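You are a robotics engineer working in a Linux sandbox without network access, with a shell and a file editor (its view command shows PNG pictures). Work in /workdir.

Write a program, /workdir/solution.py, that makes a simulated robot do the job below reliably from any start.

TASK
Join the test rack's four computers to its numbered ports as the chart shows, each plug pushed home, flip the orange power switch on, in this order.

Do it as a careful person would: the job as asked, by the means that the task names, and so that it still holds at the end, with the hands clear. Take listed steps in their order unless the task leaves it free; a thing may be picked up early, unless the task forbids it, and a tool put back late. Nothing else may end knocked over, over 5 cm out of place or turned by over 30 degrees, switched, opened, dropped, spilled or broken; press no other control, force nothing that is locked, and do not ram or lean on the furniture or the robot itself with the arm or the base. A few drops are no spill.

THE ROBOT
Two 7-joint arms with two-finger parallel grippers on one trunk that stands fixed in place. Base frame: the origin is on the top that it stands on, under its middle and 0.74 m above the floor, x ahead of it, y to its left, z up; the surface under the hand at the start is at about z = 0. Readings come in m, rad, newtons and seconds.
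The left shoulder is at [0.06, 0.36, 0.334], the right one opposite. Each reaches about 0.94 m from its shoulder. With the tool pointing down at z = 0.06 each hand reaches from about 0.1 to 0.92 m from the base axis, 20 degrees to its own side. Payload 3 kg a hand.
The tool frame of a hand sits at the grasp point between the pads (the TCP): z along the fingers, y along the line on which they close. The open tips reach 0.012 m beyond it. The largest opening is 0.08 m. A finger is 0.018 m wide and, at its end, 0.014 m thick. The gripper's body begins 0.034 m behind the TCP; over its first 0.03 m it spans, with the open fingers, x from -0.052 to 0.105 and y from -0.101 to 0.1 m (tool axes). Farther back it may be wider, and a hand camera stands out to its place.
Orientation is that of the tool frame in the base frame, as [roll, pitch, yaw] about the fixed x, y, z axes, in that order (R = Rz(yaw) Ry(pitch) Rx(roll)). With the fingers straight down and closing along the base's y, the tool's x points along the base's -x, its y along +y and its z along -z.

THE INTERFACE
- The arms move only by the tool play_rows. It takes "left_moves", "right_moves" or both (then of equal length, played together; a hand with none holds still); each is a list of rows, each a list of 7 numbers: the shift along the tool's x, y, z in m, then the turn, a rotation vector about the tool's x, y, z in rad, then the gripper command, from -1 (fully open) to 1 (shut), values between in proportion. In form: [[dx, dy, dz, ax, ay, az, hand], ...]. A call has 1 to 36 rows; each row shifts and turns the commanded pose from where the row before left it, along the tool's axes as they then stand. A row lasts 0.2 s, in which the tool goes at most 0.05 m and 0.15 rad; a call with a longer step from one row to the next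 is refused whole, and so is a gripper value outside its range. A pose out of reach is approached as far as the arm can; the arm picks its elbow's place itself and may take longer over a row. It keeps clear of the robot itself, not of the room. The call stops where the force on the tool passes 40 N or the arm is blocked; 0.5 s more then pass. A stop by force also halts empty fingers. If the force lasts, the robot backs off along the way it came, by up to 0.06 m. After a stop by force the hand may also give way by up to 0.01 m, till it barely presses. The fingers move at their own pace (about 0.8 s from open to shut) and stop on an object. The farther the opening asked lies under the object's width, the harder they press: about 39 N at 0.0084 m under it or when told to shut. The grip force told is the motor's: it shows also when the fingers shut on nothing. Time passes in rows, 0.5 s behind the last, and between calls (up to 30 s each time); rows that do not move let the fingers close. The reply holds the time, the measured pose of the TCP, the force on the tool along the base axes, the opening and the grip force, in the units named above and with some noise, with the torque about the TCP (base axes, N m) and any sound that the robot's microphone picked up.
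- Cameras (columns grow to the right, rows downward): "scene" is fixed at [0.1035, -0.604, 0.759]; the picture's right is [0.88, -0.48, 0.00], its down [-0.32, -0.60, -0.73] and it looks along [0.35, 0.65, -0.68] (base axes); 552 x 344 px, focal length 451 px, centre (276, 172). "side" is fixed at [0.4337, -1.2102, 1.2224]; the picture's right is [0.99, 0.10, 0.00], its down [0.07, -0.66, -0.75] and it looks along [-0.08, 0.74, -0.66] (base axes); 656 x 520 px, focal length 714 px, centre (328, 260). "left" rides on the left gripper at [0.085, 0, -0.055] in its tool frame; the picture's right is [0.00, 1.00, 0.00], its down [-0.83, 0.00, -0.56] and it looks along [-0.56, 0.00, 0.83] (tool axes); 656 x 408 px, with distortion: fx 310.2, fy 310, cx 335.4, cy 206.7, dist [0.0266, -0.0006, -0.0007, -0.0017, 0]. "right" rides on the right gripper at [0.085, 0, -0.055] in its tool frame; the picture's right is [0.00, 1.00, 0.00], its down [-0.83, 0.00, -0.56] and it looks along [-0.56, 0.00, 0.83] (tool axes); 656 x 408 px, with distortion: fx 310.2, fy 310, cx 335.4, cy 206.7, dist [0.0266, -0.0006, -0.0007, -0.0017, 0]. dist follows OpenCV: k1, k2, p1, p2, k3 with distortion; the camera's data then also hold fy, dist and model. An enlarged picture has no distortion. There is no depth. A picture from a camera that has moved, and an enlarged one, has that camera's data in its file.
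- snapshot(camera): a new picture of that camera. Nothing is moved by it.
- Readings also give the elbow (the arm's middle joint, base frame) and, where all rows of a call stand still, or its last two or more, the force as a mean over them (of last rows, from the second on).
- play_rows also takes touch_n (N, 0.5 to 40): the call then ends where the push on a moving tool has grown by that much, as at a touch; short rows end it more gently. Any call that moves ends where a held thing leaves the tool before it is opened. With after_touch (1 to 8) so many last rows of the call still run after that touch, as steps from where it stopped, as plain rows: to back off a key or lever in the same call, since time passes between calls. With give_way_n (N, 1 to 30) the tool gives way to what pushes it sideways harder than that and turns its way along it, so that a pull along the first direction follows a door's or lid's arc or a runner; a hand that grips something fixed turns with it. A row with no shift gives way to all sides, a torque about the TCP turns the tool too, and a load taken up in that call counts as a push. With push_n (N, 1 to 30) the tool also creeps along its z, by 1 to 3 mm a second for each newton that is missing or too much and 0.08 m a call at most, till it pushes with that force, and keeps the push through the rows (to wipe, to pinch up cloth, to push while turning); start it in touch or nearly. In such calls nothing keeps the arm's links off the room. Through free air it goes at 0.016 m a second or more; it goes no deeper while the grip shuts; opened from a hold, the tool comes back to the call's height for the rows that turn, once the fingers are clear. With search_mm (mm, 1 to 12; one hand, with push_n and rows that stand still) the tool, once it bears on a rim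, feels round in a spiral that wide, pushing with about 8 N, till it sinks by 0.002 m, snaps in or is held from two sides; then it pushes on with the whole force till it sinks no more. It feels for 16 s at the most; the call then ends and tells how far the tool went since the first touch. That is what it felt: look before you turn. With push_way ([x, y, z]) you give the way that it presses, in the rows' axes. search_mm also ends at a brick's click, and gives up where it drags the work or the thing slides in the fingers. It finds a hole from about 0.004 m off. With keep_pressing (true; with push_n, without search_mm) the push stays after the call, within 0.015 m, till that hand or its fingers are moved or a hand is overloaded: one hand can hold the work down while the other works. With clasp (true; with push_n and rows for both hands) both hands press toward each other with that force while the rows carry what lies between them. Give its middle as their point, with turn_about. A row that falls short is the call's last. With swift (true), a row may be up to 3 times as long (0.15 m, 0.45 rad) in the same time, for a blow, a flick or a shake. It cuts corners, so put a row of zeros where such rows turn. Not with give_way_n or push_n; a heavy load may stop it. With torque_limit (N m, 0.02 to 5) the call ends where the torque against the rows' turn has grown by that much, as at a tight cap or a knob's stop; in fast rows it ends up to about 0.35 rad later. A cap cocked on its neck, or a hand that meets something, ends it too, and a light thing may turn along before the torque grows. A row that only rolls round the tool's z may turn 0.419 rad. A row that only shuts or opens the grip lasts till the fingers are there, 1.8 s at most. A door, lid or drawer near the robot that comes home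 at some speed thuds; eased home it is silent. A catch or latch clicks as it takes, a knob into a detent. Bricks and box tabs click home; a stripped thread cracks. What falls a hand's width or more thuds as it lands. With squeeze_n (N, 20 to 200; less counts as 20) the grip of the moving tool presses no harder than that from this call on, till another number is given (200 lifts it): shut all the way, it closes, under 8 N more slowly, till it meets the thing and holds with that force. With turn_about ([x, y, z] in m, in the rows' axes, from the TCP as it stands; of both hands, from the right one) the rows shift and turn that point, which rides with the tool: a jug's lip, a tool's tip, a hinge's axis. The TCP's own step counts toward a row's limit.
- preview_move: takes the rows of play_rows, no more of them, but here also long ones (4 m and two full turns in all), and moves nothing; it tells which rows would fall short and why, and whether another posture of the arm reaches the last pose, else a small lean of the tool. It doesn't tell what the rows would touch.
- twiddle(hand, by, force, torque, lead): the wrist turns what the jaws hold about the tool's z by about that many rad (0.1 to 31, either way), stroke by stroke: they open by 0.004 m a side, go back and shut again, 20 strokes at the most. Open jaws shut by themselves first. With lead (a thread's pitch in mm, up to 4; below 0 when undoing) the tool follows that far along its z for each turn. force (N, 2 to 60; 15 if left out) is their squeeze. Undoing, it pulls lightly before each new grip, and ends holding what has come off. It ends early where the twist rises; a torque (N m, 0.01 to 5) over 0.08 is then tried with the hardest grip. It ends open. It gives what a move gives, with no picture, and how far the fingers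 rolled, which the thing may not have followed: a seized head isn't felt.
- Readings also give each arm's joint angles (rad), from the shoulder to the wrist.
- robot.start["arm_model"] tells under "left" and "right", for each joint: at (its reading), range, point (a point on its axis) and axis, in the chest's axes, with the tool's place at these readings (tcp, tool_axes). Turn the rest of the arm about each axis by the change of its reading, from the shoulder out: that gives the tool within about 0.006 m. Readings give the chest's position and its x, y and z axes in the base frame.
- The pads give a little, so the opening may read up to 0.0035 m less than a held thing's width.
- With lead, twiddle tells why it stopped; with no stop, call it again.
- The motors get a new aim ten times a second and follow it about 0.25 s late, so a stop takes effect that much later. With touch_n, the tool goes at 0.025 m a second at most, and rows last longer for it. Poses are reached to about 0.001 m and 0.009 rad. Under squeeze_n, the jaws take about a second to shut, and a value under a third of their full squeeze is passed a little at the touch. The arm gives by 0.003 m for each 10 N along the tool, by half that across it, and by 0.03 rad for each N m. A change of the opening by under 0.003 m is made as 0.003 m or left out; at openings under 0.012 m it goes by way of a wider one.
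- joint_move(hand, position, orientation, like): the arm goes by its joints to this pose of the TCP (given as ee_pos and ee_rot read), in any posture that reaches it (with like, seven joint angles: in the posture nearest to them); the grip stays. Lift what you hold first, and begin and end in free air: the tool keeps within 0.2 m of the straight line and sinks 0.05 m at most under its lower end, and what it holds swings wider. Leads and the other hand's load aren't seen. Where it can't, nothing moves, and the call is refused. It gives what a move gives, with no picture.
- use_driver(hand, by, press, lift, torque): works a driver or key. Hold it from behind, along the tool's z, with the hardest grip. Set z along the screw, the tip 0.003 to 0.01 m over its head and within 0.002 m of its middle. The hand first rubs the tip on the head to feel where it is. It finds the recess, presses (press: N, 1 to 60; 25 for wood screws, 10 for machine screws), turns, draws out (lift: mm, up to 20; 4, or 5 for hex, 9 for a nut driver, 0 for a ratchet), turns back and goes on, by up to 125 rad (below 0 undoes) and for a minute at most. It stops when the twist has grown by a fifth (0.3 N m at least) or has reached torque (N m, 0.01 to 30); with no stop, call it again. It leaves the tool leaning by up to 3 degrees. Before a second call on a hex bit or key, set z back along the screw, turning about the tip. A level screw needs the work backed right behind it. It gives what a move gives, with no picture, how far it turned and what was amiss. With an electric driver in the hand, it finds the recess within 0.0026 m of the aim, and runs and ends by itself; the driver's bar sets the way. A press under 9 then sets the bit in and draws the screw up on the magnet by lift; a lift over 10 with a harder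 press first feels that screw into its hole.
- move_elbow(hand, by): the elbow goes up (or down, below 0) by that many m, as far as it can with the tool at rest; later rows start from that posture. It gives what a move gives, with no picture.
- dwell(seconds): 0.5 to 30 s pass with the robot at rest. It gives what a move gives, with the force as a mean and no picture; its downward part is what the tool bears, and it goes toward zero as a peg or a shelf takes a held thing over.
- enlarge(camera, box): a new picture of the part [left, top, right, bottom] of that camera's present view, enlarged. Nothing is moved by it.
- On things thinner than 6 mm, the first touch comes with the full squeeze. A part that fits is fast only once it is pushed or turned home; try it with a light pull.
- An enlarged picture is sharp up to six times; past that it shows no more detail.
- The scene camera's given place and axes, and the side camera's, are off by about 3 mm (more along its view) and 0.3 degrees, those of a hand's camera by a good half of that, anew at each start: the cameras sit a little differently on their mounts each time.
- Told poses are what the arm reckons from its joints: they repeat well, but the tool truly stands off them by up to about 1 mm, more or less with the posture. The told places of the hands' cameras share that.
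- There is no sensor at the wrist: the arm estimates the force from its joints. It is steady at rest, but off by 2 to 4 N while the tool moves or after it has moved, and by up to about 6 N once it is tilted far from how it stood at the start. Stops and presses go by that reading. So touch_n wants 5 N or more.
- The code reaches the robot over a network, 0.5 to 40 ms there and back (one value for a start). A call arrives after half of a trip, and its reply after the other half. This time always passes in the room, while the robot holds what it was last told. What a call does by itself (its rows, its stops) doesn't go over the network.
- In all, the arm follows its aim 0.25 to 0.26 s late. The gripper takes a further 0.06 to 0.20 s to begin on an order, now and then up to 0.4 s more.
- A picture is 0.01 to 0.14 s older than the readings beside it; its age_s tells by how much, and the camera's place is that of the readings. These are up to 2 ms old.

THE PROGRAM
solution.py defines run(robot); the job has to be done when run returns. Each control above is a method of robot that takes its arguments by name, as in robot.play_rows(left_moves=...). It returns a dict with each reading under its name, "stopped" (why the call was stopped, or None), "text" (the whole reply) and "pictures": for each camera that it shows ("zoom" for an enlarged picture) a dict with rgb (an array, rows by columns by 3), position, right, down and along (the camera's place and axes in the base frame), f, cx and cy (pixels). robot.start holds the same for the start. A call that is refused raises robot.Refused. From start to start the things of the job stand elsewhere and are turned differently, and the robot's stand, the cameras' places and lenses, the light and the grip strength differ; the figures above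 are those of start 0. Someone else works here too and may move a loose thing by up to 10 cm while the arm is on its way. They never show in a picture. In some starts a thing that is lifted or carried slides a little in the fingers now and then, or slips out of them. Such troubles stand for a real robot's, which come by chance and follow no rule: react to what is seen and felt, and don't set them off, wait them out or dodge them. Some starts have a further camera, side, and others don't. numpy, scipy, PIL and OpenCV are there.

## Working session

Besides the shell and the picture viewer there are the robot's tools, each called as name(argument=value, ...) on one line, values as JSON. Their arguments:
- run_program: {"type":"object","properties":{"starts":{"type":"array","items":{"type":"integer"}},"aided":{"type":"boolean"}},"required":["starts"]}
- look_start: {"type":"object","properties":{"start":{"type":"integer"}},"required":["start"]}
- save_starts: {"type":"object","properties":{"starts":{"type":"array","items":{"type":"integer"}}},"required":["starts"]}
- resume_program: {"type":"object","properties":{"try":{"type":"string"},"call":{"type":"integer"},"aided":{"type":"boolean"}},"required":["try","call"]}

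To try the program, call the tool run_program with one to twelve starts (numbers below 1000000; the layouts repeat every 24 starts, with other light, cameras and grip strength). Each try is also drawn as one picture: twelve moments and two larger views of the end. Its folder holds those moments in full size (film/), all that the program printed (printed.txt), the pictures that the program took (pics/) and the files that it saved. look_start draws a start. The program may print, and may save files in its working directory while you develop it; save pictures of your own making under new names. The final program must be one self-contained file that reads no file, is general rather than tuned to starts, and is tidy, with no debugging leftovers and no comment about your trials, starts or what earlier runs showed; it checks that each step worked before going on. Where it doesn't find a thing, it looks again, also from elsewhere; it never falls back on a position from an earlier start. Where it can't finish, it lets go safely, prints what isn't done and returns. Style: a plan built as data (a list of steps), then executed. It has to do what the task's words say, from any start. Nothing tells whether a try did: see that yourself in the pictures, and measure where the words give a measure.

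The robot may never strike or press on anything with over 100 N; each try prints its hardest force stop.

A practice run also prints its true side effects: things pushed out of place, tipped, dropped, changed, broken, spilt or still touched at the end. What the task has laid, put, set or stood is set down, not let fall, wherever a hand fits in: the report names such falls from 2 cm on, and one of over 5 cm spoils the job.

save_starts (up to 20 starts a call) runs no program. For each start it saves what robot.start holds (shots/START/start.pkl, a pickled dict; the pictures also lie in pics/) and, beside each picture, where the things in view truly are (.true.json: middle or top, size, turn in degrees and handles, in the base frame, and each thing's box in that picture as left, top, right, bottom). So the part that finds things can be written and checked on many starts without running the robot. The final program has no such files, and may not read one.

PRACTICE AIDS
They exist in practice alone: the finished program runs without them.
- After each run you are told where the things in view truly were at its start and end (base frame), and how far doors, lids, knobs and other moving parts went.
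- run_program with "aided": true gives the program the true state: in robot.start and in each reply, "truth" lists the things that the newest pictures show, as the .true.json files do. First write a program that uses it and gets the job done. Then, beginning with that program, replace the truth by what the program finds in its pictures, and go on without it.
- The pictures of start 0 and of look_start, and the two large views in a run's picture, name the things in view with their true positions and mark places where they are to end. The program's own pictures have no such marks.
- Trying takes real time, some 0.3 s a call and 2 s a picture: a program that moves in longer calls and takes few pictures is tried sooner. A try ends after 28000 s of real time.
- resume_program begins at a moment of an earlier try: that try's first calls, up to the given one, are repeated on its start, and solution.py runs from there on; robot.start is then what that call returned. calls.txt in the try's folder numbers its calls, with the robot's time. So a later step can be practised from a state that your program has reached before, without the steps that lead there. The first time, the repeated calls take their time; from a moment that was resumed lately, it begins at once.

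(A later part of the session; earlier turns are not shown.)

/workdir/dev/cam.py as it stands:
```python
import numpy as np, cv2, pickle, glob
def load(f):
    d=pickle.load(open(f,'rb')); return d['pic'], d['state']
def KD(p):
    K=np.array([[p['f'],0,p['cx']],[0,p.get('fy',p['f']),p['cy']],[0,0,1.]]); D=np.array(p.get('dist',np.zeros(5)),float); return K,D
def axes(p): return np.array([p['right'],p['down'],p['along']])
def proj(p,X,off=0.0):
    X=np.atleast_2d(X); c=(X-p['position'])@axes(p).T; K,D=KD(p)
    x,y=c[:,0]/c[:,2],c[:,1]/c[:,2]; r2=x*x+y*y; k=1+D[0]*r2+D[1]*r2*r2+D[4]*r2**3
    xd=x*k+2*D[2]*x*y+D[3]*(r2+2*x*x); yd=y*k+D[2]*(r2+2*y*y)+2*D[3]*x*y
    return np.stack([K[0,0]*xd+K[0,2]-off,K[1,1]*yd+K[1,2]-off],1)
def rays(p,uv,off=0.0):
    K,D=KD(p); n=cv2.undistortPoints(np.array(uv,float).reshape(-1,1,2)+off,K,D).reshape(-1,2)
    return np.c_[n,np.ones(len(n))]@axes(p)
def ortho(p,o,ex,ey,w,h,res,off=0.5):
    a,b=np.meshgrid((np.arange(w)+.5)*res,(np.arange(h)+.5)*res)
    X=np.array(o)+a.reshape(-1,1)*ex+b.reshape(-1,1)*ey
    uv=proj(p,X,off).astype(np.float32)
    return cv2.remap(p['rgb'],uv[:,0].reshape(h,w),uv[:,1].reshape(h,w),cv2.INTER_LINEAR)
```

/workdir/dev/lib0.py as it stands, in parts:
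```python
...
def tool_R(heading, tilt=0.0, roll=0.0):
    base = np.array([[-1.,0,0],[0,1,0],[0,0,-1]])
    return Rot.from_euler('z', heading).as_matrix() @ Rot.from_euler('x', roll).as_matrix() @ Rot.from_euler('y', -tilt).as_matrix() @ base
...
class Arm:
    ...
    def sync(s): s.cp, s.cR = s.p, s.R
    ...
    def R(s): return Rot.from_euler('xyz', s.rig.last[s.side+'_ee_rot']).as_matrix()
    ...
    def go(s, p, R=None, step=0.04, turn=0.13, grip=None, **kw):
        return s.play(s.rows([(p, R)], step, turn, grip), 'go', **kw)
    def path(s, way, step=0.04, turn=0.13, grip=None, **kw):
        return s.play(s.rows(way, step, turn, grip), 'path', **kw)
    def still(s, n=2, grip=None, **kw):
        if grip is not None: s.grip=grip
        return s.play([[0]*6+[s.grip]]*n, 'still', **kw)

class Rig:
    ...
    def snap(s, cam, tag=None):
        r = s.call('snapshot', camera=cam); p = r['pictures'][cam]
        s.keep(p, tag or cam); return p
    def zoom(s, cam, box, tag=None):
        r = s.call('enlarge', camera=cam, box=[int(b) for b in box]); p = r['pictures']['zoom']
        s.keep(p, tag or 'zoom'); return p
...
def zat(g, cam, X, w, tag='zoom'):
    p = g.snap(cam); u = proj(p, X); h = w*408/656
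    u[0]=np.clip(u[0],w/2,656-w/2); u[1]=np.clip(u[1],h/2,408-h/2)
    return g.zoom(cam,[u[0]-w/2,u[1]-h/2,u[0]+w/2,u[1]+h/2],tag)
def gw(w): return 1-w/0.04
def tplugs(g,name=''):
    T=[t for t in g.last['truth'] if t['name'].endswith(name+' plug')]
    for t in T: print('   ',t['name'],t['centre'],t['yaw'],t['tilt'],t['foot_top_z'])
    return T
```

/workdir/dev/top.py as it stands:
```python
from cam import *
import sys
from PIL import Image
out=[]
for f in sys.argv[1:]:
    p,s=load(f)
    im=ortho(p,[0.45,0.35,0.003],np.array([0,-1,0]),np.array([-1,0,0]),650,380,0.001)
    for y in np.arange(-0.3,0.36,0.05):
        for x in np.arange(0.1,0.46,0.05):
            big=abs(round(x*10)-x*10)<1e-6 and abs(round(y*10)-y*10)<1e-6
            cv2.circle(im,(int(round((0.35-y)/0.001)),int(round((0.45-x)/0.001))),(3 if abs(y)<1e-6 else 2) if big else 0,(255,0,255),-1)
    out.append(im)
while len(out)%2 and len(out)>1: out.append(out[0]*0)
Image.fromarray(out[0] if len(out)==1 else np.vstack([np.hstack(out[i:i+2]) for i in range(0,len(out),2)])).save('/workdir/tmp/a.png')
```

run_program(starts=[0], aided=true)

```text
start 0: the program ran to its end; ended at 24 s after 18 calls; force stops 0; side effects: none; picture: runs/008_start0/film.png
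truly, at the start (base frame, m): red patch lead middle [0.223, 0.264, 0.003]; red plug middle [0.197, 0.14, 0.006], turned 176.0 degrees; red plug middle [0.24, 0.135, 0.006], turned 179.0 degrees; yellow patch lead middle [0.282, 0.273, 0.004]; yellow plug middle [0.336, 0.154, 0.006], turned -146.0 degrees; yellow plug middle [0.37, 0.183, 0.006], turned -150.0 degrees; green patch lead middle [0.185, -0.142, 0.003]; green plug middle [0.184, -0.013, 0.006], turned -9.0 degrees; green plug middle [0.227, -0.021, 0.006], turned -9.0 degrees; blue patch lead middle [0.27, -0.153, 0.003]; blue plug middle [0.297, -0.027, 0.006], turned -22.0 degrees; blue plug middle [0.338, -0.044, 0.006], turned -22.0 degrees; orange power switch middle [0.436, -0.021, 0.089], slid to 0.0 (shut 0.0, open 0.016); patch chart middle [0.644, -0.033, 0.187], turned -91.0 degrees; air station hood middle [0.325, -0.32, 0.032], turned -90.0 degrees; scrap tray middle [0.44, -0.412, 0.011], turned -90.0 degrees
truly, at the end (base frame, m): red patch lead middle [0.223, 0.264, 0.003]; red plug middle [0.197, 0.14, 0.006], turned 176.0 degrees; red plug middle [0.24, 0.135, 0.006], turned 179.0 degrees; yellow patch lead middle [0.282, 0.273, 0.004]; yellow plug middle [0.336, 0.154, 0.006], turned -146.0 degrees; yellow plug middle [0.37, 0.183, 0.006], turned -150.0 degrees; green patch lead middle [0.28, 0.058, 0.013]; green plug middle [0.405, 0.081, 0.048], turned -90.0 degrees; green plug middle [0.377, 0.118, 0.006], turned -44.0 degrees; blue patch lead middle [0.27, -0.153, 0.003]; blue plug middle [0.297, -0.027, 0.006], turned -22.0 degrees; blue plug middle [0.338, -0.044, 0.006], turned -22.0 degrees; orange power switch middle [0.436, -0.021, 0.089], slid to 0.0 (shut 0.0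, open 0.016); patch chart middle [0.644, -0.033, 0.187], turned -91.0 degrees; air station hood middle [0.325, -0.32, 0.032], turned -90.0 degrees; air station base middle [0.325, -0.32, 0.024], turned -90.0 degrees
truly, parts that move: orange power switch slides from 0 (shut) to 16 (open) mm: 0 at the start, 0 to 0 on the way, 0 at the end
l go [0.3997 0.3599 0.4195] err [-0.3 -0.1 -0.5] rot [0.002 0.005 0.001] F [ 1.1  1.9 -0.6] w 0.08 t 1.6  
r go [ 0.3998 -0.1503  0.4   ] err [-0.2 -0.3  0. ] rot [ 0.002  0.002 -0.   ] F [ 2.7 -3.5 -0.1] w 0.08 t 2.9  
r path [ 0.1834 -0.0144  0.0283] err [-0.3  0.6  0.3] rot [ 0.001  0.001 -0.002] F [-0.8 -2.5 -0.8] w 0.0338 t 6.4  
r go [ 0.1833 -0.0144  0.0136] err [-0.4  0.6  0.6] rot [0.001 0.001 0.   ] F [ 0.7 -3.3  3.2] w 0.0338 t 7.5  
r still [ 0.1833 -0.0144  0.0136] err [-0.4  0.6  0.6] rot [0.001 0.001 0.   ] F [ 1.1 -2.6  3.3] w 0.0131 t 8.6  
r go [ 0.1835 -0.0142  0.0337] err [-0.2  0.8  0.7] rot [-0.001  0.002  0.   ] F [ 0.4 -2.3 -1.3] w 0.0131 t 9.8  
    green plug [0.185, -0.014, 0.026] -10.0 90 [0.02, 0.032]
    green plug [0.227, -0.021, 0.006] -9.0 90 [0.0, 0.012]
r go [ 0.3301 -0.0198  0.0359] err [0.1 0.2 0.9] rot [-0.    -0.002  0.001] F [-0.5 -1.2 -0.3] w 0.0131 t 12.6  
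    green plug [0.332, -0.02, 0.029] -90.0 90 [0.023, 0.035]
    green plug [0.256, 0.024, 0.006] -3.0 90 [0.0, 0.012]
r go [0.3594 0.0828 0.0353] err [-0.6  0.8  0.3] rot [ 0.002 -0.002 -0.001] F [ 0.1 -3.6 -0.2] w 0.0131 t 15.3  
    green plug [0.361, 0.083, 0.028] -90.0 90 [0.022, 0.035]
    green plug [0.334, 0.1, 0.006] -32.0 90 [0.0, 0.012]
r go [0.3851 0.0821 0.0555] err [0.1 0.1 0.5] rot [ 0.002 -0.002 -0.001] F [-1.2 -2.2 -1.9] w 0.0131 t 16.7  
r go [0.403  0.0817 0.0549] err [-6.  -0.3 -0.1] rot [ 0.008 -0.01  -0.003] F [-17.   -7.3   3.1] w 0.0131 t 19.6  ['heard: snap']
r go [0.403  0.0817 0.0548] err [ 0.   0.  -0.1] rot [ 0.004 -0.005 -0.001] F [-3.1 -4.4 -0.8] w 0.0131 t 20.4  
r still [0.4036 0.0823 0.0558] err [0.6 0.6 0.9] rot [-0.006  0.001 -0.   ] F [-1.2 -2.8 -0.4] w 0.0221 t 21.8  
r go [0.4031 0.0823 0.1359] err [-0.5  0.   0.1] rot [-0.004  0.001 -0.002] F [ 1.2 -3.   0.1] w 0.0221 t 22.9  
r go [0.25   0.05   0.2507] err [0.  0.  0.7] rot [-0.004  0.003  0.002] F [ 2.8 -1.6  0.3] w 0.0221 t 24.5  
    green plug [0.405, 0.081, 0.048] -90.0 90 [0.042, 0.054]
    green plug [0.377, 0.118, 0.006] -44.0 90 [0.0, 0.012]
```

```bash
cd /workdir/dev; tail -3 ../runs/008_start0/calls.txt; python3 top.py $(ls ../runs/008_start0/k*.pkl | tail -1)
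```

```text
16 22.9 s play_rows
17 24.5 s play_rows
18 24.5 s snapshot
```

View /workdir/tmp/a.png

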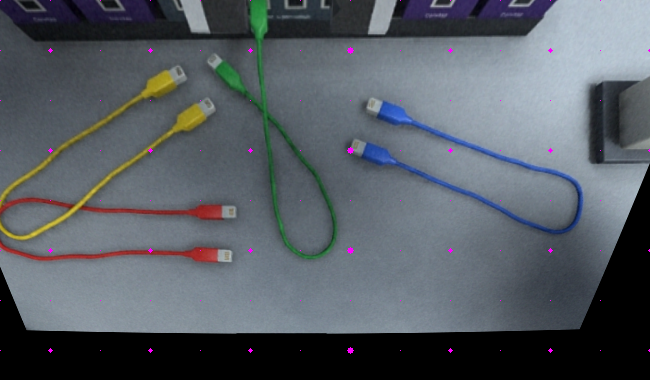

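```bash
cd /workdir/dev; cat > e7.py <<'EOF'
def run(robot):
    g = Rig(robot); L, R = g.L, g.Rr
    c=robot.start['pictures']['scene']['position']
    p=np.array([0.42,-0.3,c[2]-0.05]); b=np.arctan2(p[1]-c[1],p[0]-c[0])
    for h,w in ((b-np.pi/2,0.03),(b,0.03)):
        R.go(p,tool_R(h),grip=gw(w)); R.still(2)
        zat(g,'scene',p+[0,0,0.04],200)
EOF
cat lib0.py e7.py | sed 's/656-w/552-w/; s/408-h/344-h/' > ../solution.py
```

```text
(no output)
```

run_program(starts=[22])

```text
start 22: the program ran to its end; ended at 7 s after 8 calls; force stops 0; side effects: none; picture: runs/009_start22/film.png
truly, at the start (base frame, m): red patch lead middle [0.206, 0.283, 0.003]; red plug middle [0.185, 0.156, 0.006], turned -179.0 degrees; red plug middle [0.229, 0.157, 0.006], turned -179.0 degrees; yellow patch lead middle [0.387, 0.287, 0.003]; yellow plug middle [0.334, 0.174, 0.006], turned 157.0 degrees; yellow plug middle [0.374, 0.157, 0.006], turned 157.0 degrees; green patch lead middle [0.294, -0.05, 0.003]; green plug middle [0.231, 0.061, 0.006], turned 21.0 degrees; green plug middle [0.269, 0.075, 0.006], turned 15.0 degrees; blue patch lead middle [0.352, -0.068, 0.004]; blue plug middle [0.337, 0.059, 0.006], turned -2.0 degrees; blue plug middle [0.381, 0.057, 0.006], turned -3.0 degrees; orange power switch middle [0.436, -0.021, 0.089], slid to 0.0 (shut 0.0, open 0.016); patch chart middle [0.635, 0.131, 0.187], turned -92.0 degrees; air station hood middle [0.325, -0.32, 0.032], turned -90.0 degrees; scrap tray middle [0.44, -0.412, 0.011], turned -90.0 degrees
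truly, at the end (base frame, m): red patch lead middle [0.206, 0.283, 0.003]; red plug middle [0.185, 0.156, 0.006], turned -179.0 degrees; red plug middle [0.229, 0.157, 0.006], turned -179.0 degrees; yellow patch lead middle [0.387, 0.287, 0.003]; yellow plug middle [0.334, 0.174, 0.006], turned 157.0 degrees; yellow plug middle [0.374, 0.157, 0.006], turned 157.0 degrees; green patch lead middle [0.294, -0.05, 0.003]; green plug middle [0.231, 0.061, 0.006], turned 21.0 degrees; green plug middle [0.269, 0.075, 0.006], turned 15.0 degrees; blue patch lead middle [0.352, -0.068, 0.004]; blue plug middle [0.337, 0.059, 0.006], turned -2.0 degrees; blue plug middle [0.381, 0.057, 0.006], turned -3.0 degrees; orange power switch middle [0.436, -0.021, 0.089], slid to 0.0 (shut 0.0, open 0.016); air station hood middle [0.325, -0.32, 0.032], turned -90.0 degrees; air station base middle [0.325, -0.32, 0.024], turned -90.0 degrees; scrap tray middle [0.44, -0.412, 0.011], turned -90.0 degrees
truly, parts that move: orange power switch slides from 0 (shut) to 16 (open) mm: 0 at the start, 0 to 0 on the way, 0 at the end
r go [ 0.4199 -0.2998  0.3118] err [-0.1  0.2 -0.4] rot [-0.002 -0.001  0.006] F [1.6 2.1 0.1] w 0.0304 t 1.5  
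r still [ 0.4201 -0.2997  0.3119] err [ 0.1  0.3 -0.3] rot [-0.    -0.003  0.002] F [ 1.4  2.  -0.2] w 0.0304 t 2.5  
r go [ 0.4198 -0.2996  0.3122] err [-0.2  0.4 -0. ] rot [ 0.003 -0.003  0.001] F [ 1.1  1.9 -0.5] w 0.0304 t 5.6  
r still [ 0.4198 -0.2996  0.3122] err [-0.2  0.4 -0. ] rot [ 0.002 -0.002  0.004] F [ 1.1  2.  -0.8] w 0.0304 t 6.5
```

```bash
cd /workdir/dev; cat > m5.py <<'EOF'
from cam import *
from scipy.spatial.transform import Rotation as Rot
fs=sorted(glob.glob('../runs/009_start22/k*zoom.pkl')); out=[]
for f,ax in zip(fs,(0,1)):
    p,s=load(f); R=Rot.from_euler('xyz',s['right_ee_rot']).as_matrix(); t=np.array(s['right_ee_pos'])
    im=ortho(p,t+R@(np.eye(3)[ax]*-0.12+[0,0,-0.13]),R[:,ax],R[:,2],800,520,0.0003)
    for a in range(-12,13):
        for b in range(-13,3):
            cv2.circle(im,(int((a+12)/0.03),int((b+13)/0.03)),2 if a%5==0 and b%5==0 else 1,(255,0,0),-1)
    out.append(im)
cv2.imwrite('../tmp/a.png',np.hstack(out)[:,:,::-1])
EOF
python3 m5.py
```

```text
(no output)
```

View /workdir/tmp/a.png

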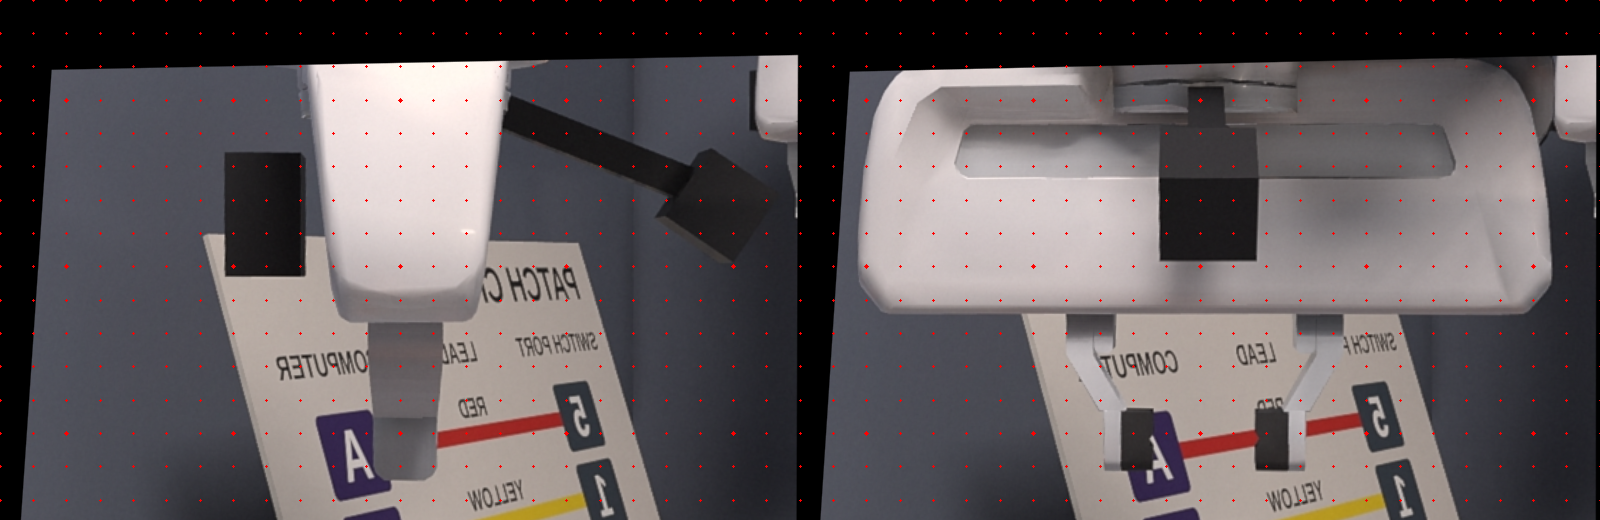

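```bash
cd /workdir/dev; cat > e8.py <<'EOF'
TILT=0.14
JY=dict(zip('AB123456CD',np.array([215,146,80,48,16,-16,-48,-80,-146,-215])*1e-3))
class W: pass
def look(g,A,name):
    s=1 if A.side=='left' else -1
    y=W.yc+0.1*s
    A.path([([A.cp[0],A.cp[1],max(A.cp[2],0.1)],None),([W.fx-0.085,y,0.2],tool_R(0,-0.55))],grip=-1)
    g.snap(A.side,'top'); print('elbow',g.last[A.side+'_elbow'])
    T=[t for t in tplugs(g,name) if t['centre'][2]<0.03]
    return sorted(T,key=lambda t:-t['centre'][0])
def head(t): return (np.radians(t['yaw']+90)+np.pi)%(2*np.pi)-np.pi
def ok(t):
    h=head(t); return t['centre'][0]+max(0.101*abs(np.sin(h))+0.018*np.cos(h),0.045*np.cos(h)+0.025*abs(np.sin(h)))<W.fx-0.006
def pick(g,A,t):
    h=head(t); c=np.array(t['centre']); d=np.array([np.cos(h),np.sin(h),0])
    p=c-0.002*d; p[2]=0.0135
    A.path([(p+[0,0,0.1],tool_R(h,TILT)),(p+[0,0,0.02],None)],grip=gw(0.028))
    A.go(p,tool_R(h,TILT),step=0.005,touch_n=10); A.sync()
    A.still(1,grip=1); print('elbow',g.last[A.side+'_elbow'])
    A.go(p+[0,0,0.056],None,step=0.02)
def insert(g,A,j):
    y=W.yc+JY[j]; z=0.048+0.0075
    A.path([([W.fx-0.05,y,0.07],tool_R(0,TILT)),([W.fx-0.031,y,z],None)],step=0.02)
    zat(g,A.side,A.p+[0.02,0,-0.005],130); tplugs(g,W.name)
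    r=A.go([W.fx-0.005,y,z],None,step=0.002)
    if 'snap' not in r['text']:
        A.go([W.fx-0.027,y,z],None)
        r=A.still(3,push_n=20,search_mm=4,push_way=list(map(float,A.R.T@[1,0,0])))
    A.go(A.p,None)
    A.still(1,grip=gw(0.02))
    A.go(A.p+[-0.0,0,0.06])
def rake(g,A,T):
    a,b=[np.array(t['centre']) for t in T]; h=head(T[1]); d=np.array([np.cos(h),np.sin(h),0])
    p=b-0.02*d+[0.02,0,0]; p[2]=0.0155; tilt=0.25
    A.path([(p+[0,0,0.1],tool_R(0,tilt)),(p+[0,0,0.02],None)],grip=1)
    A.go(p,None,step=0.005,touch_n=10); A.sync()
    A.go([W.fx-0.115,p[1],p[2]],None,step=0.01)
def tow(g,A,t,T):
    pick(g,A,t); s=1 if A.side=='left' else -1
    p=np.array([0.2,A.cp[1],0.1]); R=tool_R(-s*np.pi/2,TILT)
    A.go(A.cp+[0,0,0.03]); A.go(p,R,step=0.02); A.go([p[0],p[1],0.015],R,step=0.01)
    A.still(1,grip=gw(0.024))
def park(A):
    s=1 if A.side=='left' else -1
    A.path([([A.cp[0],A.cp[1],max(A.cp[2],0.15)],None),([0.45,W.yc+0.33 if s>0 else W.yc-0.42,0.25],tool_R(0))])
def run(robot):
    g = Rig(robot); L, R = g.L, g.Rr
    sw=[t for t in robot.start['truth'] if 'switch' in t['name']][0]['centre']
    W.fx=sw[0]-0.021; W.yc=sw[1]+0.0865
    for A in (L,R): A.go([min(A.p[0],0.45),A.p[1],A.p[2]],tool_R(0))
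    park(R)
    for name,A,c,j in [('red',L,'A','5'),('yellow',L,'B','1'),('green',R,'D','3'),('blue',R,'C','6')]:
        W.name=name; print('=====',name)
        if name=='green': park(L)
        for k in range(4):
            T=look(g,A,name)
            if len(T)<2: break
            if ok(T[0]): pick(g,A,T[0]); insert(g,A,c); break
            if ok(T[1]): tow(g,A,T[1],T)
            else: rake(g,A,T)
        T=look(g,A,name)
        if len(T)==1 and ok(T[0]): pick(g,A,T[0]); insert(g,A,j)
        else: print('CANNOT',name)
        if name=='yellow': look(g,A,name)
    look(g,R,'')
EOF
cat lib0.py e8.py > ../solution.py
```

```text
(no output)
```

run_program(starts=[0,1], aided=true)

```text
start 0: the program ran to its end; ended at 254 s after 137 calls; force stops 8, the hardest at 53 N; side effects: none; picture: runs/010_start0/film.png
truly, at the start (base frame, m): red patch lead middle [0.223, 0.264, 0.003]; red plug middle [0.197, 0.14, 0.006], turned 176.0 degrees; red plug middle [0.24, 0.135, 0.006], turned 179.0 degrees; yellow patch lead middle [0.282, 0.273, 0.004]; yellow plug middle [0.336, 0.154, 0.006], turned -146.0 degrees; yellow plug middle [0.37, 0.183, 0.006], turned -150.0 degrees; green patch lead middle [0.185, -0.142, 0.003]; green plug middle [0.184, -0.013, 0.006], turned -9.0 degrees; green plug middle [0.227, -0.021, 0.006], turned -9.0 degrees; blue patch lead middle [0.27, -0.153, 0.003]; blue plug middle [0.297, -0.027, 0.006], turned -22.0 degrees; blue plug middle [0.338, -0.044, 0.006], turned -22.0 degrees; orange power switch middle [0.436, -0.021, 0.089], slid to 0.0 (shut 0.0, open 0.016); patch chart middle [0.644, -0.033, 0.187], turned -91.0 degrees; air station hood middle [0.325, -0.32, 0.032], turned -90.0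 degrees; scrap tray middle [0.44, -0.412, 0.011], turned -90.0 degrees
truly, at the end (base frame, m): red patch lead middle [0.246, 0.296, 0.019]; red plug middle [0.2, 0.152, 0.006], turned 178.0 degrees; red plug middle [0.404, 0.281, 0.048], turned -90.0 degrees; yellow patch lead middle [0.298, 0.273, 0.012]; yellow plug middle [0.288, 0.132, 0.007], turned 148.0 degrees; yellow plug middle [0.381, 0.181, 0.009], turned -156.0 degrees; green patch lead middle [0.223, -0.169, 0.004]; green plug middle [0.184, -0.014, 0.006], turned 2.0 degrees; green plug middle [0.385, -0.146, 0.006], turned -74.0 degrees; blue patch lead middle [0.248, -0.154, 0.003]; blue plug middle [0.206, -0.023, 0.006], turned 3.0 degrees; blue plug middle [0.338, -0.044, 0.006], turned -24.0 degrees; orange power switch middle [0.436, -0.021, 0.089], slid to 0.0 (shut 0.0, open 0.016); patch chart middle [0.644, -0.033, 0.187], turned -91.0 degrees; air station hood middle [0.325, -0.32, 0.032], turned -90.0 degrees; air station base middle [0.325, -0.32, 0.024], turned -90.0 degrees
truly, parts that move: orange power switch slides from 0 (shut) to 16 (open) mm: 0 at the start, 0 to 0 on the way, 0 at the end
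he row's line, as far along as the tool got"]
r still [ 0.203  -0.0255  0.0248] err [ 0.  -0.1  0. ] rot [0. 0. 0.] F [-0.7 -3.1  1.7] w 0.0126 t 243.8  ['stops so far: 7, the hardest at 53 N']
elbow [0.1551, -0.1959, 0.6003]
r go [ 0.2031 -0.0248  0.0469] err [  0.1   0.2 -22.6] rot [-0.     0.     0.002] F [ 1.4 -0.7  0. ] w 0.0 t 244.6 stopped in row 2 (right hand): the held thing left the tool; the commanded pose is now the measured one ['stops so far: 7, the hardest at 53 N', 'stopped in row 2 (right hand): the held thing left the tool; the commanded pose is now the measured one']
r go [ 0.2035 -0.0249  0.0771] err [ 0.4 -0.1  0.2] rot [ 0.002  0.    -0.002] F [ 0.5 -2.8 -2.2] w 0.0 t 245.3  ['stops so far: 7, the hardest at 53 N']
r go [ 0.2004 -0.0246  0.0999] err [ 0.4  0.2 -0.1] rot [ 0.    -0.004 -0.002] F [-0.2 -1.6 -0.9] w 0.0 t 246.3  ['stops so far: 7, the hardest at 53 N']
r go [ 0.2006 -0.0248  0.0255] err [ 0.6  0.  10.5] rot [ 0.    -0.004 -0.002] F [ 0.  -3.6  1.4] w 0.0 t 248.6 stopped in row 9 (right hand): the force on the tool passed its limit at 40 N (the readings are from after the stop); the commanded pose is now the measured one ['stops so far: 8, the hardest at 53 N', 'stopped in row 9 (right hand): the force on the tool passed its limit at 40 N (the readings are from after the stop); the commanded pose is now the measured one']
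r still [ 0.2006 -0.0249  0.0256] err [ 0.  -0.1  0.1] rot [0. 0. 0.] F [ 0.5 -2.8  2.1] w 0.0241 t 249.8  ['stops so far: 8, the hardest at 53 N']
r path [ 0.3294 -0.0346  0.2009] err [-0.6 -0.1  0.9] rot [ 0.001 -0.002  0.005] F [ 0.9 -1.6 -1.2] w 0.08 t 253.4  ['stops so far: 8, the hardest at 53 N']
elbow [0.1301, -0.287, 0.6451]
    blue plug [0.206, -0.023, 0.006] 3.0 90 [0.0, 0.012]
    blue plug [0.338, -0.044, 0.006] -24.0 90 [0.0, 0.012]
CANNOT blue
r path [ 0.3292 -0.0346  0.2008] err [-0.8 -0.1  0.8] rot [-0.001 -0.002  0.001] F [ 0.9 -1.6 -1.4] w 0.08 t 254.4  ['stops so far: 8, the hardest at 53 N']
elbow [0.1301, -0.287, 0.6451]
    red plug [0.2, 0.152, 0.006] 178.0 90 [0.0, 0.012]
    red plug [0.404, 0.281, 0.048] -90.0 92 [0.041, 0.054]
    yellow plug [0.288, 0.132, 0.007] 148.0 90 [0.0, 0.014]
    yellow plug [0.381, 0.181, 0.009] -156.0 90 [0.0, 0.018]
    green plug [0.184, -0.014, 0.006] 2.0 90 [0.0, 0.012]
    green plug [0.385, -0.146, 0.006] -74.0 90 [0.0, 0.012]
    blue plug [0.206, -0.023, 0.006] 3.0 90 [0.0, 0.012]
    blue plug [0.338, -0.044, 0.006] -24.0 90 [0.0, 0.012]

start 1: the program ran to its end; ended at 244 s after 143 calls; force stops 8, the hardest at 72 N; side effects: none; picture: runs/010_start1/film.png
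truly, at the start (base frame, m): red patch lead middle [0.212, 0.261, 0.003]; red plug middle [0.23, 0.134, 0.006], turned -162.0 degrees; red plug middle [0.272, 0.148, 0.006], turned -162.0 degrees; yellow patch lead middle [0.369, 0.263, 0.003]; yellow plug middle [0.316, 0.148, 0.006], turned 161.0 degrees; yellow plug middle [0.358, 0.134, 0.006], turned 161.0 degrees; green patch lead middle [0.237, -0.203, 0.003]; green plug middle [0.196, -0.084, 0.006], turned 11.0 degrees; green plug middle [0.239, -0.073, 0.006], turned 10.0 degrees; blue patch lead middle [0.332, -0.18, 0.003]; blue plug middle [0.33, -0.057, 0.006], turned -24.0 degrees; blue plug middle [0.371, -0.074, 0.006], turned -24.0 degrees; orange power switch middle [0.436, -0.021, 0.089], slid to 0.0 (shut 0.0, open 0.016); patch chart middle [0.641, 0.123, 0.187], turned -90.0 degrees
truly, at the end (base frame, m): red patch lead middle [0.243, 0.287, 0.013]; red plug middle [0.211, 0.132, 0.006], turned -177.0 degrees; red plug middle [0.404, 0.281, 0.047], turned -90.0 degrees; yellow patch lead middle [0.369, 0.263, 0.003]; yellow plug middle [0.316, 0.148, 0.006], turned 161.0 degrees; yellow plug middle [0.358, 0.134, 0.006], turned 161.0 degrees; green patch lead middle [0.26, -0.208, 0.014]; green plug middle [0.196, -0.083, 0.006], turned 4.0 degrees; green plug middle [0.405, -0.151, 0.048], turned -90.0 degrees; blue patch lead middle [0.264, -0.166, 0.006]; blue plug middle [0.201, -0.036, 0.008], turned -1.0 degrees; blue plug middle [0.369, -0.07, 0.006], turned -50.0 degrees; orange power switch middle [0.436, -0.021, 0.089], slid to 0.0 (shut 0.0, open 0.016); patch chart middle [0.641, 0.123, 0.187], turned -90.0 degrees; air station hood middle [0.325, -0.32, 0.032], turned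 -90.0 degrees; air station base middle [0.325, -0.32, 0.024], turned -90.0 degrees
truly, parts that move: orange power switch slides from 0 (shut) to 16 (open) mm: 0 at the start, 0 to 0 on the way, 0 at the end
[ 0.6 -1.5 -0.6] w 0.0277 t 231.1  ['stops so far: 7, the hardest at 72 N']
r go [ 0.2013 -0.0391  0.0136] err [ 0.3 -0.1  0.1] rot [ 0.006  0.    -0.001] F [  3.4 -13.2  23.7] w 0.0277 t 232.6  ['stops so far: 7, the hardest at 72 N']
r still [ 0.2011 -0.0393  0.0136] err [-0.2 -0.2  0. ] rot [0.001 0.    0.   ] F [ 0.6 -1.3  4.8] w 0.0133 t 233.5  ['stops so far: 7, the hardest at 72 N']
elbow [0.3561, -0.4229, 0.4572]
r go [ 0.201  -0.0395  0.0678] err [ 0.  -0.5 -1.7] rot [0. 0. 0.] F [ 0.6 -0.7 -0.2] w 0.0133 t 234.6  ['stops so far: 7, the hardest at 72 N']
r go [ 0.2012 -0.0396  0.0984] err [ 0.2 -0.6 -1.1] rot [ 0.001 -0.001 -0.   ] F [ 0.8 -0.3 -0.2] w 0.0133 t 235.3  ['stops so far: 7, the hardest at 72 N']
r go [ 0.2002 -0.0391  0.0982] err [ 0.2 -0.1 -1.8] rot [-0.007 -0.006 -0.001] F [ 1.8 -1.1 -0.9] w 0.0133 t 236.1  ['stops so far: 7, the hardest at 72 N']
r go [ 0.2005 -0.0388  0.0137] err [ 0.5  0.2 -1.3] rot [-0.005 -0.006 -0.001] F [-0.5 -2.  -0.9] w 0.0133 t 238.6 stopped in row 9 (right hand): the force on the tool passed its limit at 40 N (the readings are from after the stop); the commanded pose is now the measured one ['stops so far: 8, the hardest at 72 N', 'stopped in row 9 (right hand): the force on the tool passed its limit at 40 N (the readings are from after the stop); the commanded pose is now the measured one']
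r still [ 0.2004 -0.0388  0.0137] err [-0.1  0.   0. ] rot [0. 0. 0.] F [-0.5 -2.5 -1. ] w 0.0243 t 239.6  ['stops so far: 8, the hardest at 72 N']
r path [ 0.3298 -0.0335  0.2001] err [-0.2  1.   0.1] rot [ 0.001  0.004 -0.001] F [-0.6 -2.6  1.5] w 0.0802 t 243.3  ['stops so far: 8, the hardest at 72 N']
elbow [0.3011, -0.4691, 0.5249]
    blue plug [0.201, -0.036, 0.008] -1.0 80 [-0.002, 0.019]
    blue plug [0.369, -0.07, 0.006] -50.0 90 [0.0, 0.012]
CANNOT blue
r path [ 0.3302 -0.0336  0.1999] err [ 0.2  0.9 -0.1] rot [ 0.001  0.002 -0.001] F [ 0.5 -1.9  1.6] w 0.0802 t 244.2  ['stops so far: 8, the hardest at 72 N']
elbow [0.302, -0.4691, 0.5249]
    red plug [0.211, 0.132, 0.006] -177.0 90 [0.0, 0.012]
    red plug [0.404, 0.281, 0.047] -90.0 92 [0.04, 0.054]
    yellow plug [0.316, 0.148, 0.006] 161.0 90 [0.0, 0.012]
    yellow plug [0.358, 0.134, 0.006] 161.0 90 [0.0, 0.012]
    green plug [0.196, -0.083, 0.006] 4.0 90 [0.0, 0.012]
    green plug [0.405, -0.151, 0.048] -90.0 90 [0.042, 0.054]
    blue plug [0.201, -0.036, 0.008] -1.0 80 [-0.002, 0.019]
    blue plug [0.369, -0.07, 0.006] -50.0 90 [0.0, 0.012]
```

```bash
cd /workdir/dev; cat > top.py <<'EOF'
from cam import *
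import sys
from PIL import Image
out=[]
for f in sys.argv[1:]:
    p,s=load(f)
    im=ortho(p,[0.45,0.45,0.003],np.array([0,-1,0]),np.array([-1,0,0]),500,235,0.0015)
    for y in np.arange(-0.3,0.46,0.1):
        for x in np.arange(0.1,0.46,0.1):
            cv2.circle(im,(int(round((0.45-y)/0.0015)),int(round((0.45-x)/0.0015))),(2 if abs(y)<1e-6 else 1),(255,0,255),-1)
    cv2.putText(im,f.split('/')[-2][:3]+f.split('/')[-1][:4],(2,230),0,0.4,(255,255,0))
    out.append(im)
while len(out)%3: out.append(out[0]*0)
Image.fromarray(np.vstack([np.hstack(out[i:i+3]) for i in range(0,len(out),3)])).save('/workdir/tmp/a.png')
EOF
python3 top.py ../runs/01[01]*/k*top.pkl; grep -hE "====|CANNOT|snap|stopped|felt|search|plug|leant" ../runs/01[01]*/printed.txt | cut -c1-260 | head -120
```

```text
===== red
    red plug [0.197, 0.14, 0.006] 176.0 90 [0.0, 0.012]
    red plug [0.24, 0.135, 0.006] 179.0 90 [0.0, 0.012]
    red plug [0.2, 0.157, 0.006] -178.0 90 [0.0, 0.012]
    red plug [0.386, 0.281, 0.047] -90.0 90 [0.041, 0.053]
l go [0.4035 0.2811 0.0559] err [-6.5  0.6  0.4] rot [-0.004 -0.007 -0.002] F [-23.6   3.3   7.4] w 0.0131 t 22.5  ['heard: snap']
    red plug [0.2, 0.157, 0.006] -178.0 90 [0.0, 0.012]
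    red plug [0.405, 0.281, 0.048] -90.0 90 [0.042, 0.054]
l path [0.3397 0.251  0.0241] err [139.8  92.   -9.4] rot [-0.029  0.414 -0.375] F [1.5 0.9 2.8] w 0.0279 t 31.0 stopped in row 12 (left hand): the force on the tool passed its limit at 40 N (the readings are from after the stop); the commanded pose is now the
l go [0.2577 0.1978 0.0196] err [57.8 38.8  6.1] rot [-0.013  0.164 -0.147] F [-1.9  1.8  5.7] w 0.0279 t 35.9 stopped in row 22 (left hand): the force on the tool changed by as much as was asked; the commanded pose now lies on the row's line, as far along as 
    red plug [0.2, 0.152, 0.006] -178.0 90 [0.0, 0.012]
    red plug [0.404, 0.281, 0.047] -90.0 92 [0.041, 0.054]
l go [0.4047 0.0271 0.0769] err [ -0.2   1.7 -42.8] rot [ 0.01   0.019 -0.003] F [0.  0.  0.1] w 0.02 t 64.2 stopped in row 2 (left hand): the force on the tool passed its limit at 40 N (the readings are from after the stop); the commanded pose is now the meas
===== yellow
    yellow plug [0.284, 0.133, 0.007] 143.0 90 [0.0, 0.014]
    yellow plug [0.38, 0.181, 0.009] -157.0 90 [0.0, 0.018]
l path [0.3973 0.0326 0.0802] err [ 112.1 -102.    46.7] rot [-0.017  0.148 -1.953] F [ 0.9 -0.2  0. ] w 0.0278 t 66.9 stopped in row 4 (left hand): the force on the tool passed its limit at 53 N (the readings are from after the stop); the commanded pose is no
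l go [0.3314 0.0913 0.0439] err [ 46.2 -43.3  30.4] rot [-0.021  0.066 -0.81 ] F [0.5 1.2 0.3] w 0.0278 t 71.8 stopped in row 22 (left hand): the force on the tool changed by as much as was asked; the commanded pose now lies on the row's line, as far along as 
l go [0.1993 0.1351 0.0255] err [-0.7  0.5 10.5] rot [-0.002 -0.004 -0.003] F [0.5 1.2 0.7] w 0.0 t 78.7 stopped in row 9 (left hand): the force on the tool passed its limit at 40 N (the readings are from after the stop); the commanded pose is now the measured
    yellow plug [0.284, 0.133, 0.007] 143.0 90 [0.0, 0.014]
    yellow plug [0.38, 0.181, 0.009] -157.0 90 [0.0, 0.018]
l go [0.208  0.1172 0.033 ] err [-77.2 -17.4  19.5] rot [0.34  0.362 0.916] F [-1.   0.4  3.6] w 0.0279 t 89.1 stopped in row 5 (left hand): the force on the tool changed by as much as was asked; the commanded pose now lies on the row's line, as far along as t
    yellow plug [0.288, 0.132, 0.007] 147.0 90 [0.0, 0.014]
    yellow plug [0.381, 0.181, 0.009] -156.0 90 [0.0, 0.018]
    yellow plug [0.288, 0.132, 0.007] 148.0 90 [0.0, 0.014]
    yellow plug [0.381, 0.181, 0.009] -156.0 90 [0.0, 0.018]
l go [0.3192 0.0623 0.0299] err [ 30.1 -71.4  16.4] rot [0.03  0.194 0.789] F [ 0.7  0.8 -0.2] w 0.0283 t 132.8 stopped in row 5 (left hand): the force on the tool changed by as much as was asked; the commanded pose now lies on the row's line, as far along as 
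l go [0.2098 0.133  0.0254] err [ 9.8 -0.7 10.4] rot [-0.009  0.009  0.111] F [0.9 0.8 2. ] w 0.0 t 143.1 stopped in row 9 (left hand): the force on the tool passed its limit at 40 N (the readings are from after the stop); the commanded pose is now the measure
    yellow plug [0.288, 0.132, 0.007] 148.0 90 [0.0, 0.014]
    yellow plug [0.381, 0.181, 0.009] -156.0 90 [0.0, 0.018]
CANNOT yellow
    yellow plug [0.288, 0.132, 0.007] 148.0 90 [0.0, 0.014]
    yellow plug [0.381, 0.181, 0.009] -156.0 90 [0.0, 0.018]
===== green
    green plug [0.184, -0.013, 0.006] -9.0 90 [0.0, 0.012]
    green plug [0.227, -0.021, 0.006] -9.0 90 [0.0, 0.012]
    green plug [0.184, -0.013, 0.006] -9.0 90 [0.0, 0.012]
    green plug [0.387, -0.149, 0.038] -90.0 111 [0.024, 0.052]
r still [ 0.4038 -0.1503  0.0539] err [15.8 -0.8 -1.6] rot [ 0.02  -0.034 -0.013] F [-0.8 -1.9  1.1] w 0.0127 t 177.7 stopped in row 3 (right hand): it sank and bears again, or is held from two sides; the commanded pose is now the measured one ['the right tool
    green plug [0.184, -0.013, 0.006] -1.0 90 [0.0, 0.012]
    green plug [0.386, -0.146, 0.006] -74.0 90 [0.0, 0.012]
CANNOT green
===== blue
    blue plug [0.297, -0.027, 0.006] -22.0 90 [0.0, 0.012]
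    blue plug [0.338, -0.044, 0.006] -22.0 90 [0.0, 0.012]
r go [ 0.2005 -0.0271  0.0239] err [0.5 1.8 8.9] rot [0.    0.006 0.001] F [ 0.2 -3.3  2.1] w 0.0131 t 196.1 stopped in row 9 (right hand): the force on the tool passed its limit at 40 N (the readings are from after the stop); the commanded pose is now the mea
    blue plug [0.201, -0.024, 0.006] 2.0 90 [0.0, 0.012]
    blue plug [0.338, -0.043, 0.006] -22.0 90 [0.0, 0.012]
r go [ 0.2006 -0.0261  0.0239] err [-0.5 -0.1 10.4] rot [-0.001 -0.002 -0.   ] F [ 0.6 -2.3  1.9] w 0.0281 t 206.5 stopped in row 4 (right hand): the force on the tool changed by as much as was asked; the commanded pose now lies on the row's line, as far along
    blue plug [0.201, -0.024, 0.006] 0.0 90 [0.0, 0.012]
    blue plug [0.338, -0.044, 0.006] -23.0 90 [0.0, 0.012]
r go [ 0.2016 -0.0249  0.0242] err [ 0.6  1.1 10.7] rot [ 0.004  0.002 -0.002] F [-1.2 -2.5  1.8] w 0.0283 t 225.1 stopped in row 4 (right hand): the force on the tool changed by as much as was asked; the commanded pose now lies on the row's line, as far along
r go [ 0.2013 -0.0257  0.0463] err [  0.3   0.3 -23.2] rot [-0.    -0.     0.002] F [ 1.3 -2.1 -1.1] w 0.0 t 227.0 stopped in row 2 (right hand): the held thing left the tool; the commanded pose is now the measured one ['stops so far: 6, the hardest at 53 N', 
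r go [ 0.1999 -0.0253  0.0251] err [-0.1  0.4 10.1] rot [ 0.004  0.002 -0.002] F [ 0.3 -2.2  2.1] w 0.0 t 231.0 stopped in row 9 (right hand): the force on the tool passed its limit at 40 N (the readings are from after the stop); the commanded pose is now the 
    blue plug [0.203, -0.023, 0.006] 1.0 90 [0.0, 0.012]
    blue plug [0.338, -0.044, 0.006] -23.0 90 [0.0, 0.012]
r go [ 0.203  -0.0254  0.0248] err [-0.  -0.4 11.3] rot [-0.003  0.004  0.   ] F [-0.2 -2.8  1.3] w 0.0279 t 242.6 stopped in row 4 (right hand): the force on the tool changed by as much as was asked; the commanded pose now lies on the row's line, as far along
r go [ 0.2031 -0.0248  0.0469] err [  0.1   0.2 -22.6] rot [-0.     0.     0.002] F [ 1.4 -0.7  0. ] w 0.0 t 244.6 stopped in row 2 (right hand): the held thing left the tool; the commanded pose is now the measured one ['stops so far: 7, the hardest at 53 N', 
r go [ 0.2006 -0.0248  0.0255] err [ 0.6  0.  10.5] rot [ 0.    -0.004 -0.002] F [ 0.  -3.6  1.4] w 0.0 t 248.6 stopped in row 9 (right hand): the force on the tool passed its limit at 40 N (the readings are from after the stop); the commanded pose is now the 
    blue plug [0.206, -0.023, 0.006] 3.0 90 [0.0, 0.012]
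    blue plug [0.338, -0.044, 0.006] -24.0 90 [0.0, 0.012]
CANNOT blue
    red plug [0.2, 0.152, 0.006] 178.0 90 [0.0, 0.012]
    red plug [0.404, 0.281, 0.048] -90.0 92 [0.041, 0.054]
    yellow plug [0.288, 0.132, 0.007] 148.0 90 [0.0, 0.014]
    yellow plug [0.381, 0.181, 0.009] -156.0 90 [0.0, 0.018]
    green plug [0.184, -0.014, 0.006] 2.0 90 [0.0, 0.012]
    green plug [0.385, -0.146, 0.006] -74.0 90 [0.0, 0.012]
    blue plug [0.206, -0.023, 0.006] 3.0 90 [0.0, 0.012]
    blue plug [0.338, -0.044, 0.006] -24.0 90 [0.0, 0.012]
===== red
    red plug [0.23, 0.134, 0.006] -162.0 90 [0.0, 0.012]
    red plug [0.272, 0.148, 0.006] -162.0 90 [0.0, 0.012]
l go [0.2713 0.1507 0.0138] err [-0.1  0.8  0.3] rot [-0.001  0.003 -0.003] F [2.6 0.1 0.6] w 0.0281 t 12.5 stopped in row 5 (left hand): the force on the tool passed its limit at 40 N (the readings are from after the stop); the commanded pose is now the measu
    red plug [0.23, 0.134, 0.006] -162.0 90 [0.0, 0.012]
    red plug [0.387, 0.281, 0.047] -90.0 94 [0.04, 0.055]
l go [0.4018 0.2807 0.0548] err [-8.2  0.2 -0.7] rot [-0.005 -0.013  0.003] F [-22.9   0.    9.2] w 0.0129 t 20.8  ['heard: snap', 'stops so far: 1, the hardest at 40 N']
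    red plug [0.23, 0.134, 0.006] -163.0 90 [0.0, 0.012]
    red plug [0.404, 0.281, 0.047] -90.0 93 [0.04, 0.054]
    red plug [0.23, 0.134, 0.006] -163.0 90 [0.0, 0.012]
    red plug [0.404, 0.281, 0.047] -90.0 93 [0.04, 0.054]
l still [0.404  0.0192 0.0566] err [16.   1.7  1.1] rot [-0.031  0.005  0.   ] F [ 1.3  1.5 -0.4] w 0.0 t 49.8 stopped in row 3 (left hand): the force on the tool passed its limit at 40 N (the readings are from after the stop); the commanded pose is now the me
===== yellow
    yellow plug [0.316, 0.148, 0.006] 161.0 90 [0.0, 0.012]
    yellow plug [0.358, 0.134, 0.006] 161.0 90 [0.0, 0.012]
l path [0.3179 0.1483 0.0449] err [ 1.2 -1.6 11.4] rot [0.001 0.008 0.006] F [ 0.4  3.4 -0.7] w 0.0277 t 59.3 stopped in row 18 (left hand): the force on the tool passed its limit at 58 N (the readings are from after the stop); the commanded pose is now the me
l go [0.3182 0.1485 0.0451] err [ 1.5 -1.4 31.6] rot [-0.004  0.008  0.006] F [-0.4  0.3 -0.2] w 0.0277 t 60.3 stopped in row 2 (left hand): the force on the tool changed by as much as was asked; the commanded pose now lies on the row's line, as far along as t
    yellow plug [0.316, 0.148, 0.006] 161.0 90 [0.0, 0.012]
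    yellow plug [0.358, 0.134, 0.006] 161.0 90 [0.0, 0.012]
l path [0.3632 0.133  0.0494] err [ 46.5 -16.9  15.9] rot [0.001 0.007 0.14 ] F [1.7 2.1 0.6] w 0.0281 t 76.9 stopped in row 18 (left hand): the force on the tool passed its limit at 72 N (the readings are from after the stop); the commanded pose is now the me
l go [0.3619 0.1328 0.0505] err [ 45.2 -17.1  37. ] rot [0.003 0.013 0.134] F [-0.6  2.3 -0.5] w 0.0281 t 77.9 stopped in row 3 (left hand): the force on the tool changed by as much as was asked; the commanded pose now lies on the row's line, as far along as t
    yellow plug [0.316, 0.148, 0.006] 161.0 90 [0.0, 0.012]
    yellow plug [0.358, 0.134, 0.006] 161.0 90 [0.0, 0.012]
l path [0.3619 0.1285 0.0501] err [ 45.2 -21.4  16.6] rot [-0.004  0.     0.174] F [ 1.4  1.1 -0.5] w 0.0281 t 93.6 stopped in row 18 (left hand): the force on the tool passed its limit at 64 N (the readings are from after the stop); the commanded pose is now 
l go [0.3618 0.1286 0.0498] err [ 45.1 -21.3  36.3] rot [-0.008  0.002  0.171] F [1.3 0.5 0.4] w 0.0281 t 94.6 stopped in row 2 (left hand): the force on the tool changed by as much as was asked; the commanded pose now lies on the row's line, as far along as t
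l still [0.3619 0.1285 0.0502] err [ 0.1 -0.1  0.4] rot [ 0.003 -0.004 -0.007] F [1.7 1.7 0.4] w 0.0 t 95.7 stopped in row 1 (left hand): the force on the tool passed its limit at 40 N (the readings are from after the stop); the commanded pose is now the measu
    yellow plug [0.316, 0.148, 0.006] 161.0 90 [0.0, 0.012]
    yellow plug [0.358, 0.134, 0.006] 161.0 90 [0.0, 0.012]
l path [0.3609 0.1259 0.0497] err [ 44.2 -24.   16.2] rot [-0.001  0.002  0.206] F [1.1 0.8 0. ] w 0.0285 t 110.3 stopped in row 18 (left hand): the force on the tool passed its limit at 44 N (the readings are from after the stop); the commanded pose is now th
l go [0.3601 0.1259 0.0496] err [ 43.4 -24.   36.1] rot [-0.005  0.004  0.193] F [-5.   0.6 10.4] w 0.0285 t 111.3 stopped in row 2 (left hand): the force on the tool changed by as much as was asked; the commanded pose now lies on the row's line, as far along 
    yellow plug [0.316, 0.148, 0.006] 161.0 90 [0.0, 0.012]
    yellow plug [0.358, 0.134, 0.006] 161.0 90 [0.0, 0.012]
CANNOT yellow
    yellow plug [0.316, 0.148, 0.006] 161.0 90 [0.0, 0.012]
    yellow plug [0.358, 0.134, 0.006] 161.0 90 [0.0, 0.012]
===== green
    green plug [0.196, -0.084, 0.006] 11.0 90 [0.0, 0.012]
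    green plug [0.239, -0.073, 0.006] 10.0 90 [0.0, 0.012]
r go [ 0.2387 -0.0745  0.0134] err [-0.6  0.5 -0.1] rot [ 0.004  0.001 -0.001] F [ 0.   0.  -0.4] w 0.0281 t 134.2 stopped in row 5 (right hand): the force on the tool changed by as much as was asked; the commanded pose now lies on the row's line, as far along
    green plug [0.196, -0.084, 0.006] 4.0 90 [0.0, 0.012]
    green plug [0.385, -0.15, 0.048] -90.0 91 [0.041, 0.054]
r go [ 0.4036 -0.1506  0.0556] err [-6.4 -1.1  0.1] rot [-0.004 -0.009 -0.001] F [-22.4  -1.6   6.6] w 0.0129 t 143.3  ['heard: snap', 'stops so far: 7, the hardest at 72 N']
    green plug [0.196, -0.083, 0.006] 3.0 90 [0.0, 0.012]
    green plug [0.405, -0.151, 0.048] -90.0 90 [0.042, 0.054]
    green plug [0.196, -0.083, 0.006] 3.0 90 [0.0, 0.012]
    green plug [0.405, -0.151, 0.048] -90.0 90 [0.042, 0.054]
===== blue
    blue plug [0.33, -0.057, 0.006] -24.0 90 [0.0, 0.012]
    blue plug [0.371, -0.074, 0.006] -24.0 90 [0.0, 0.012]
    blue plug [0.289, -0.04, 0.006] -4.0 90 [0.0, 0.012]
```

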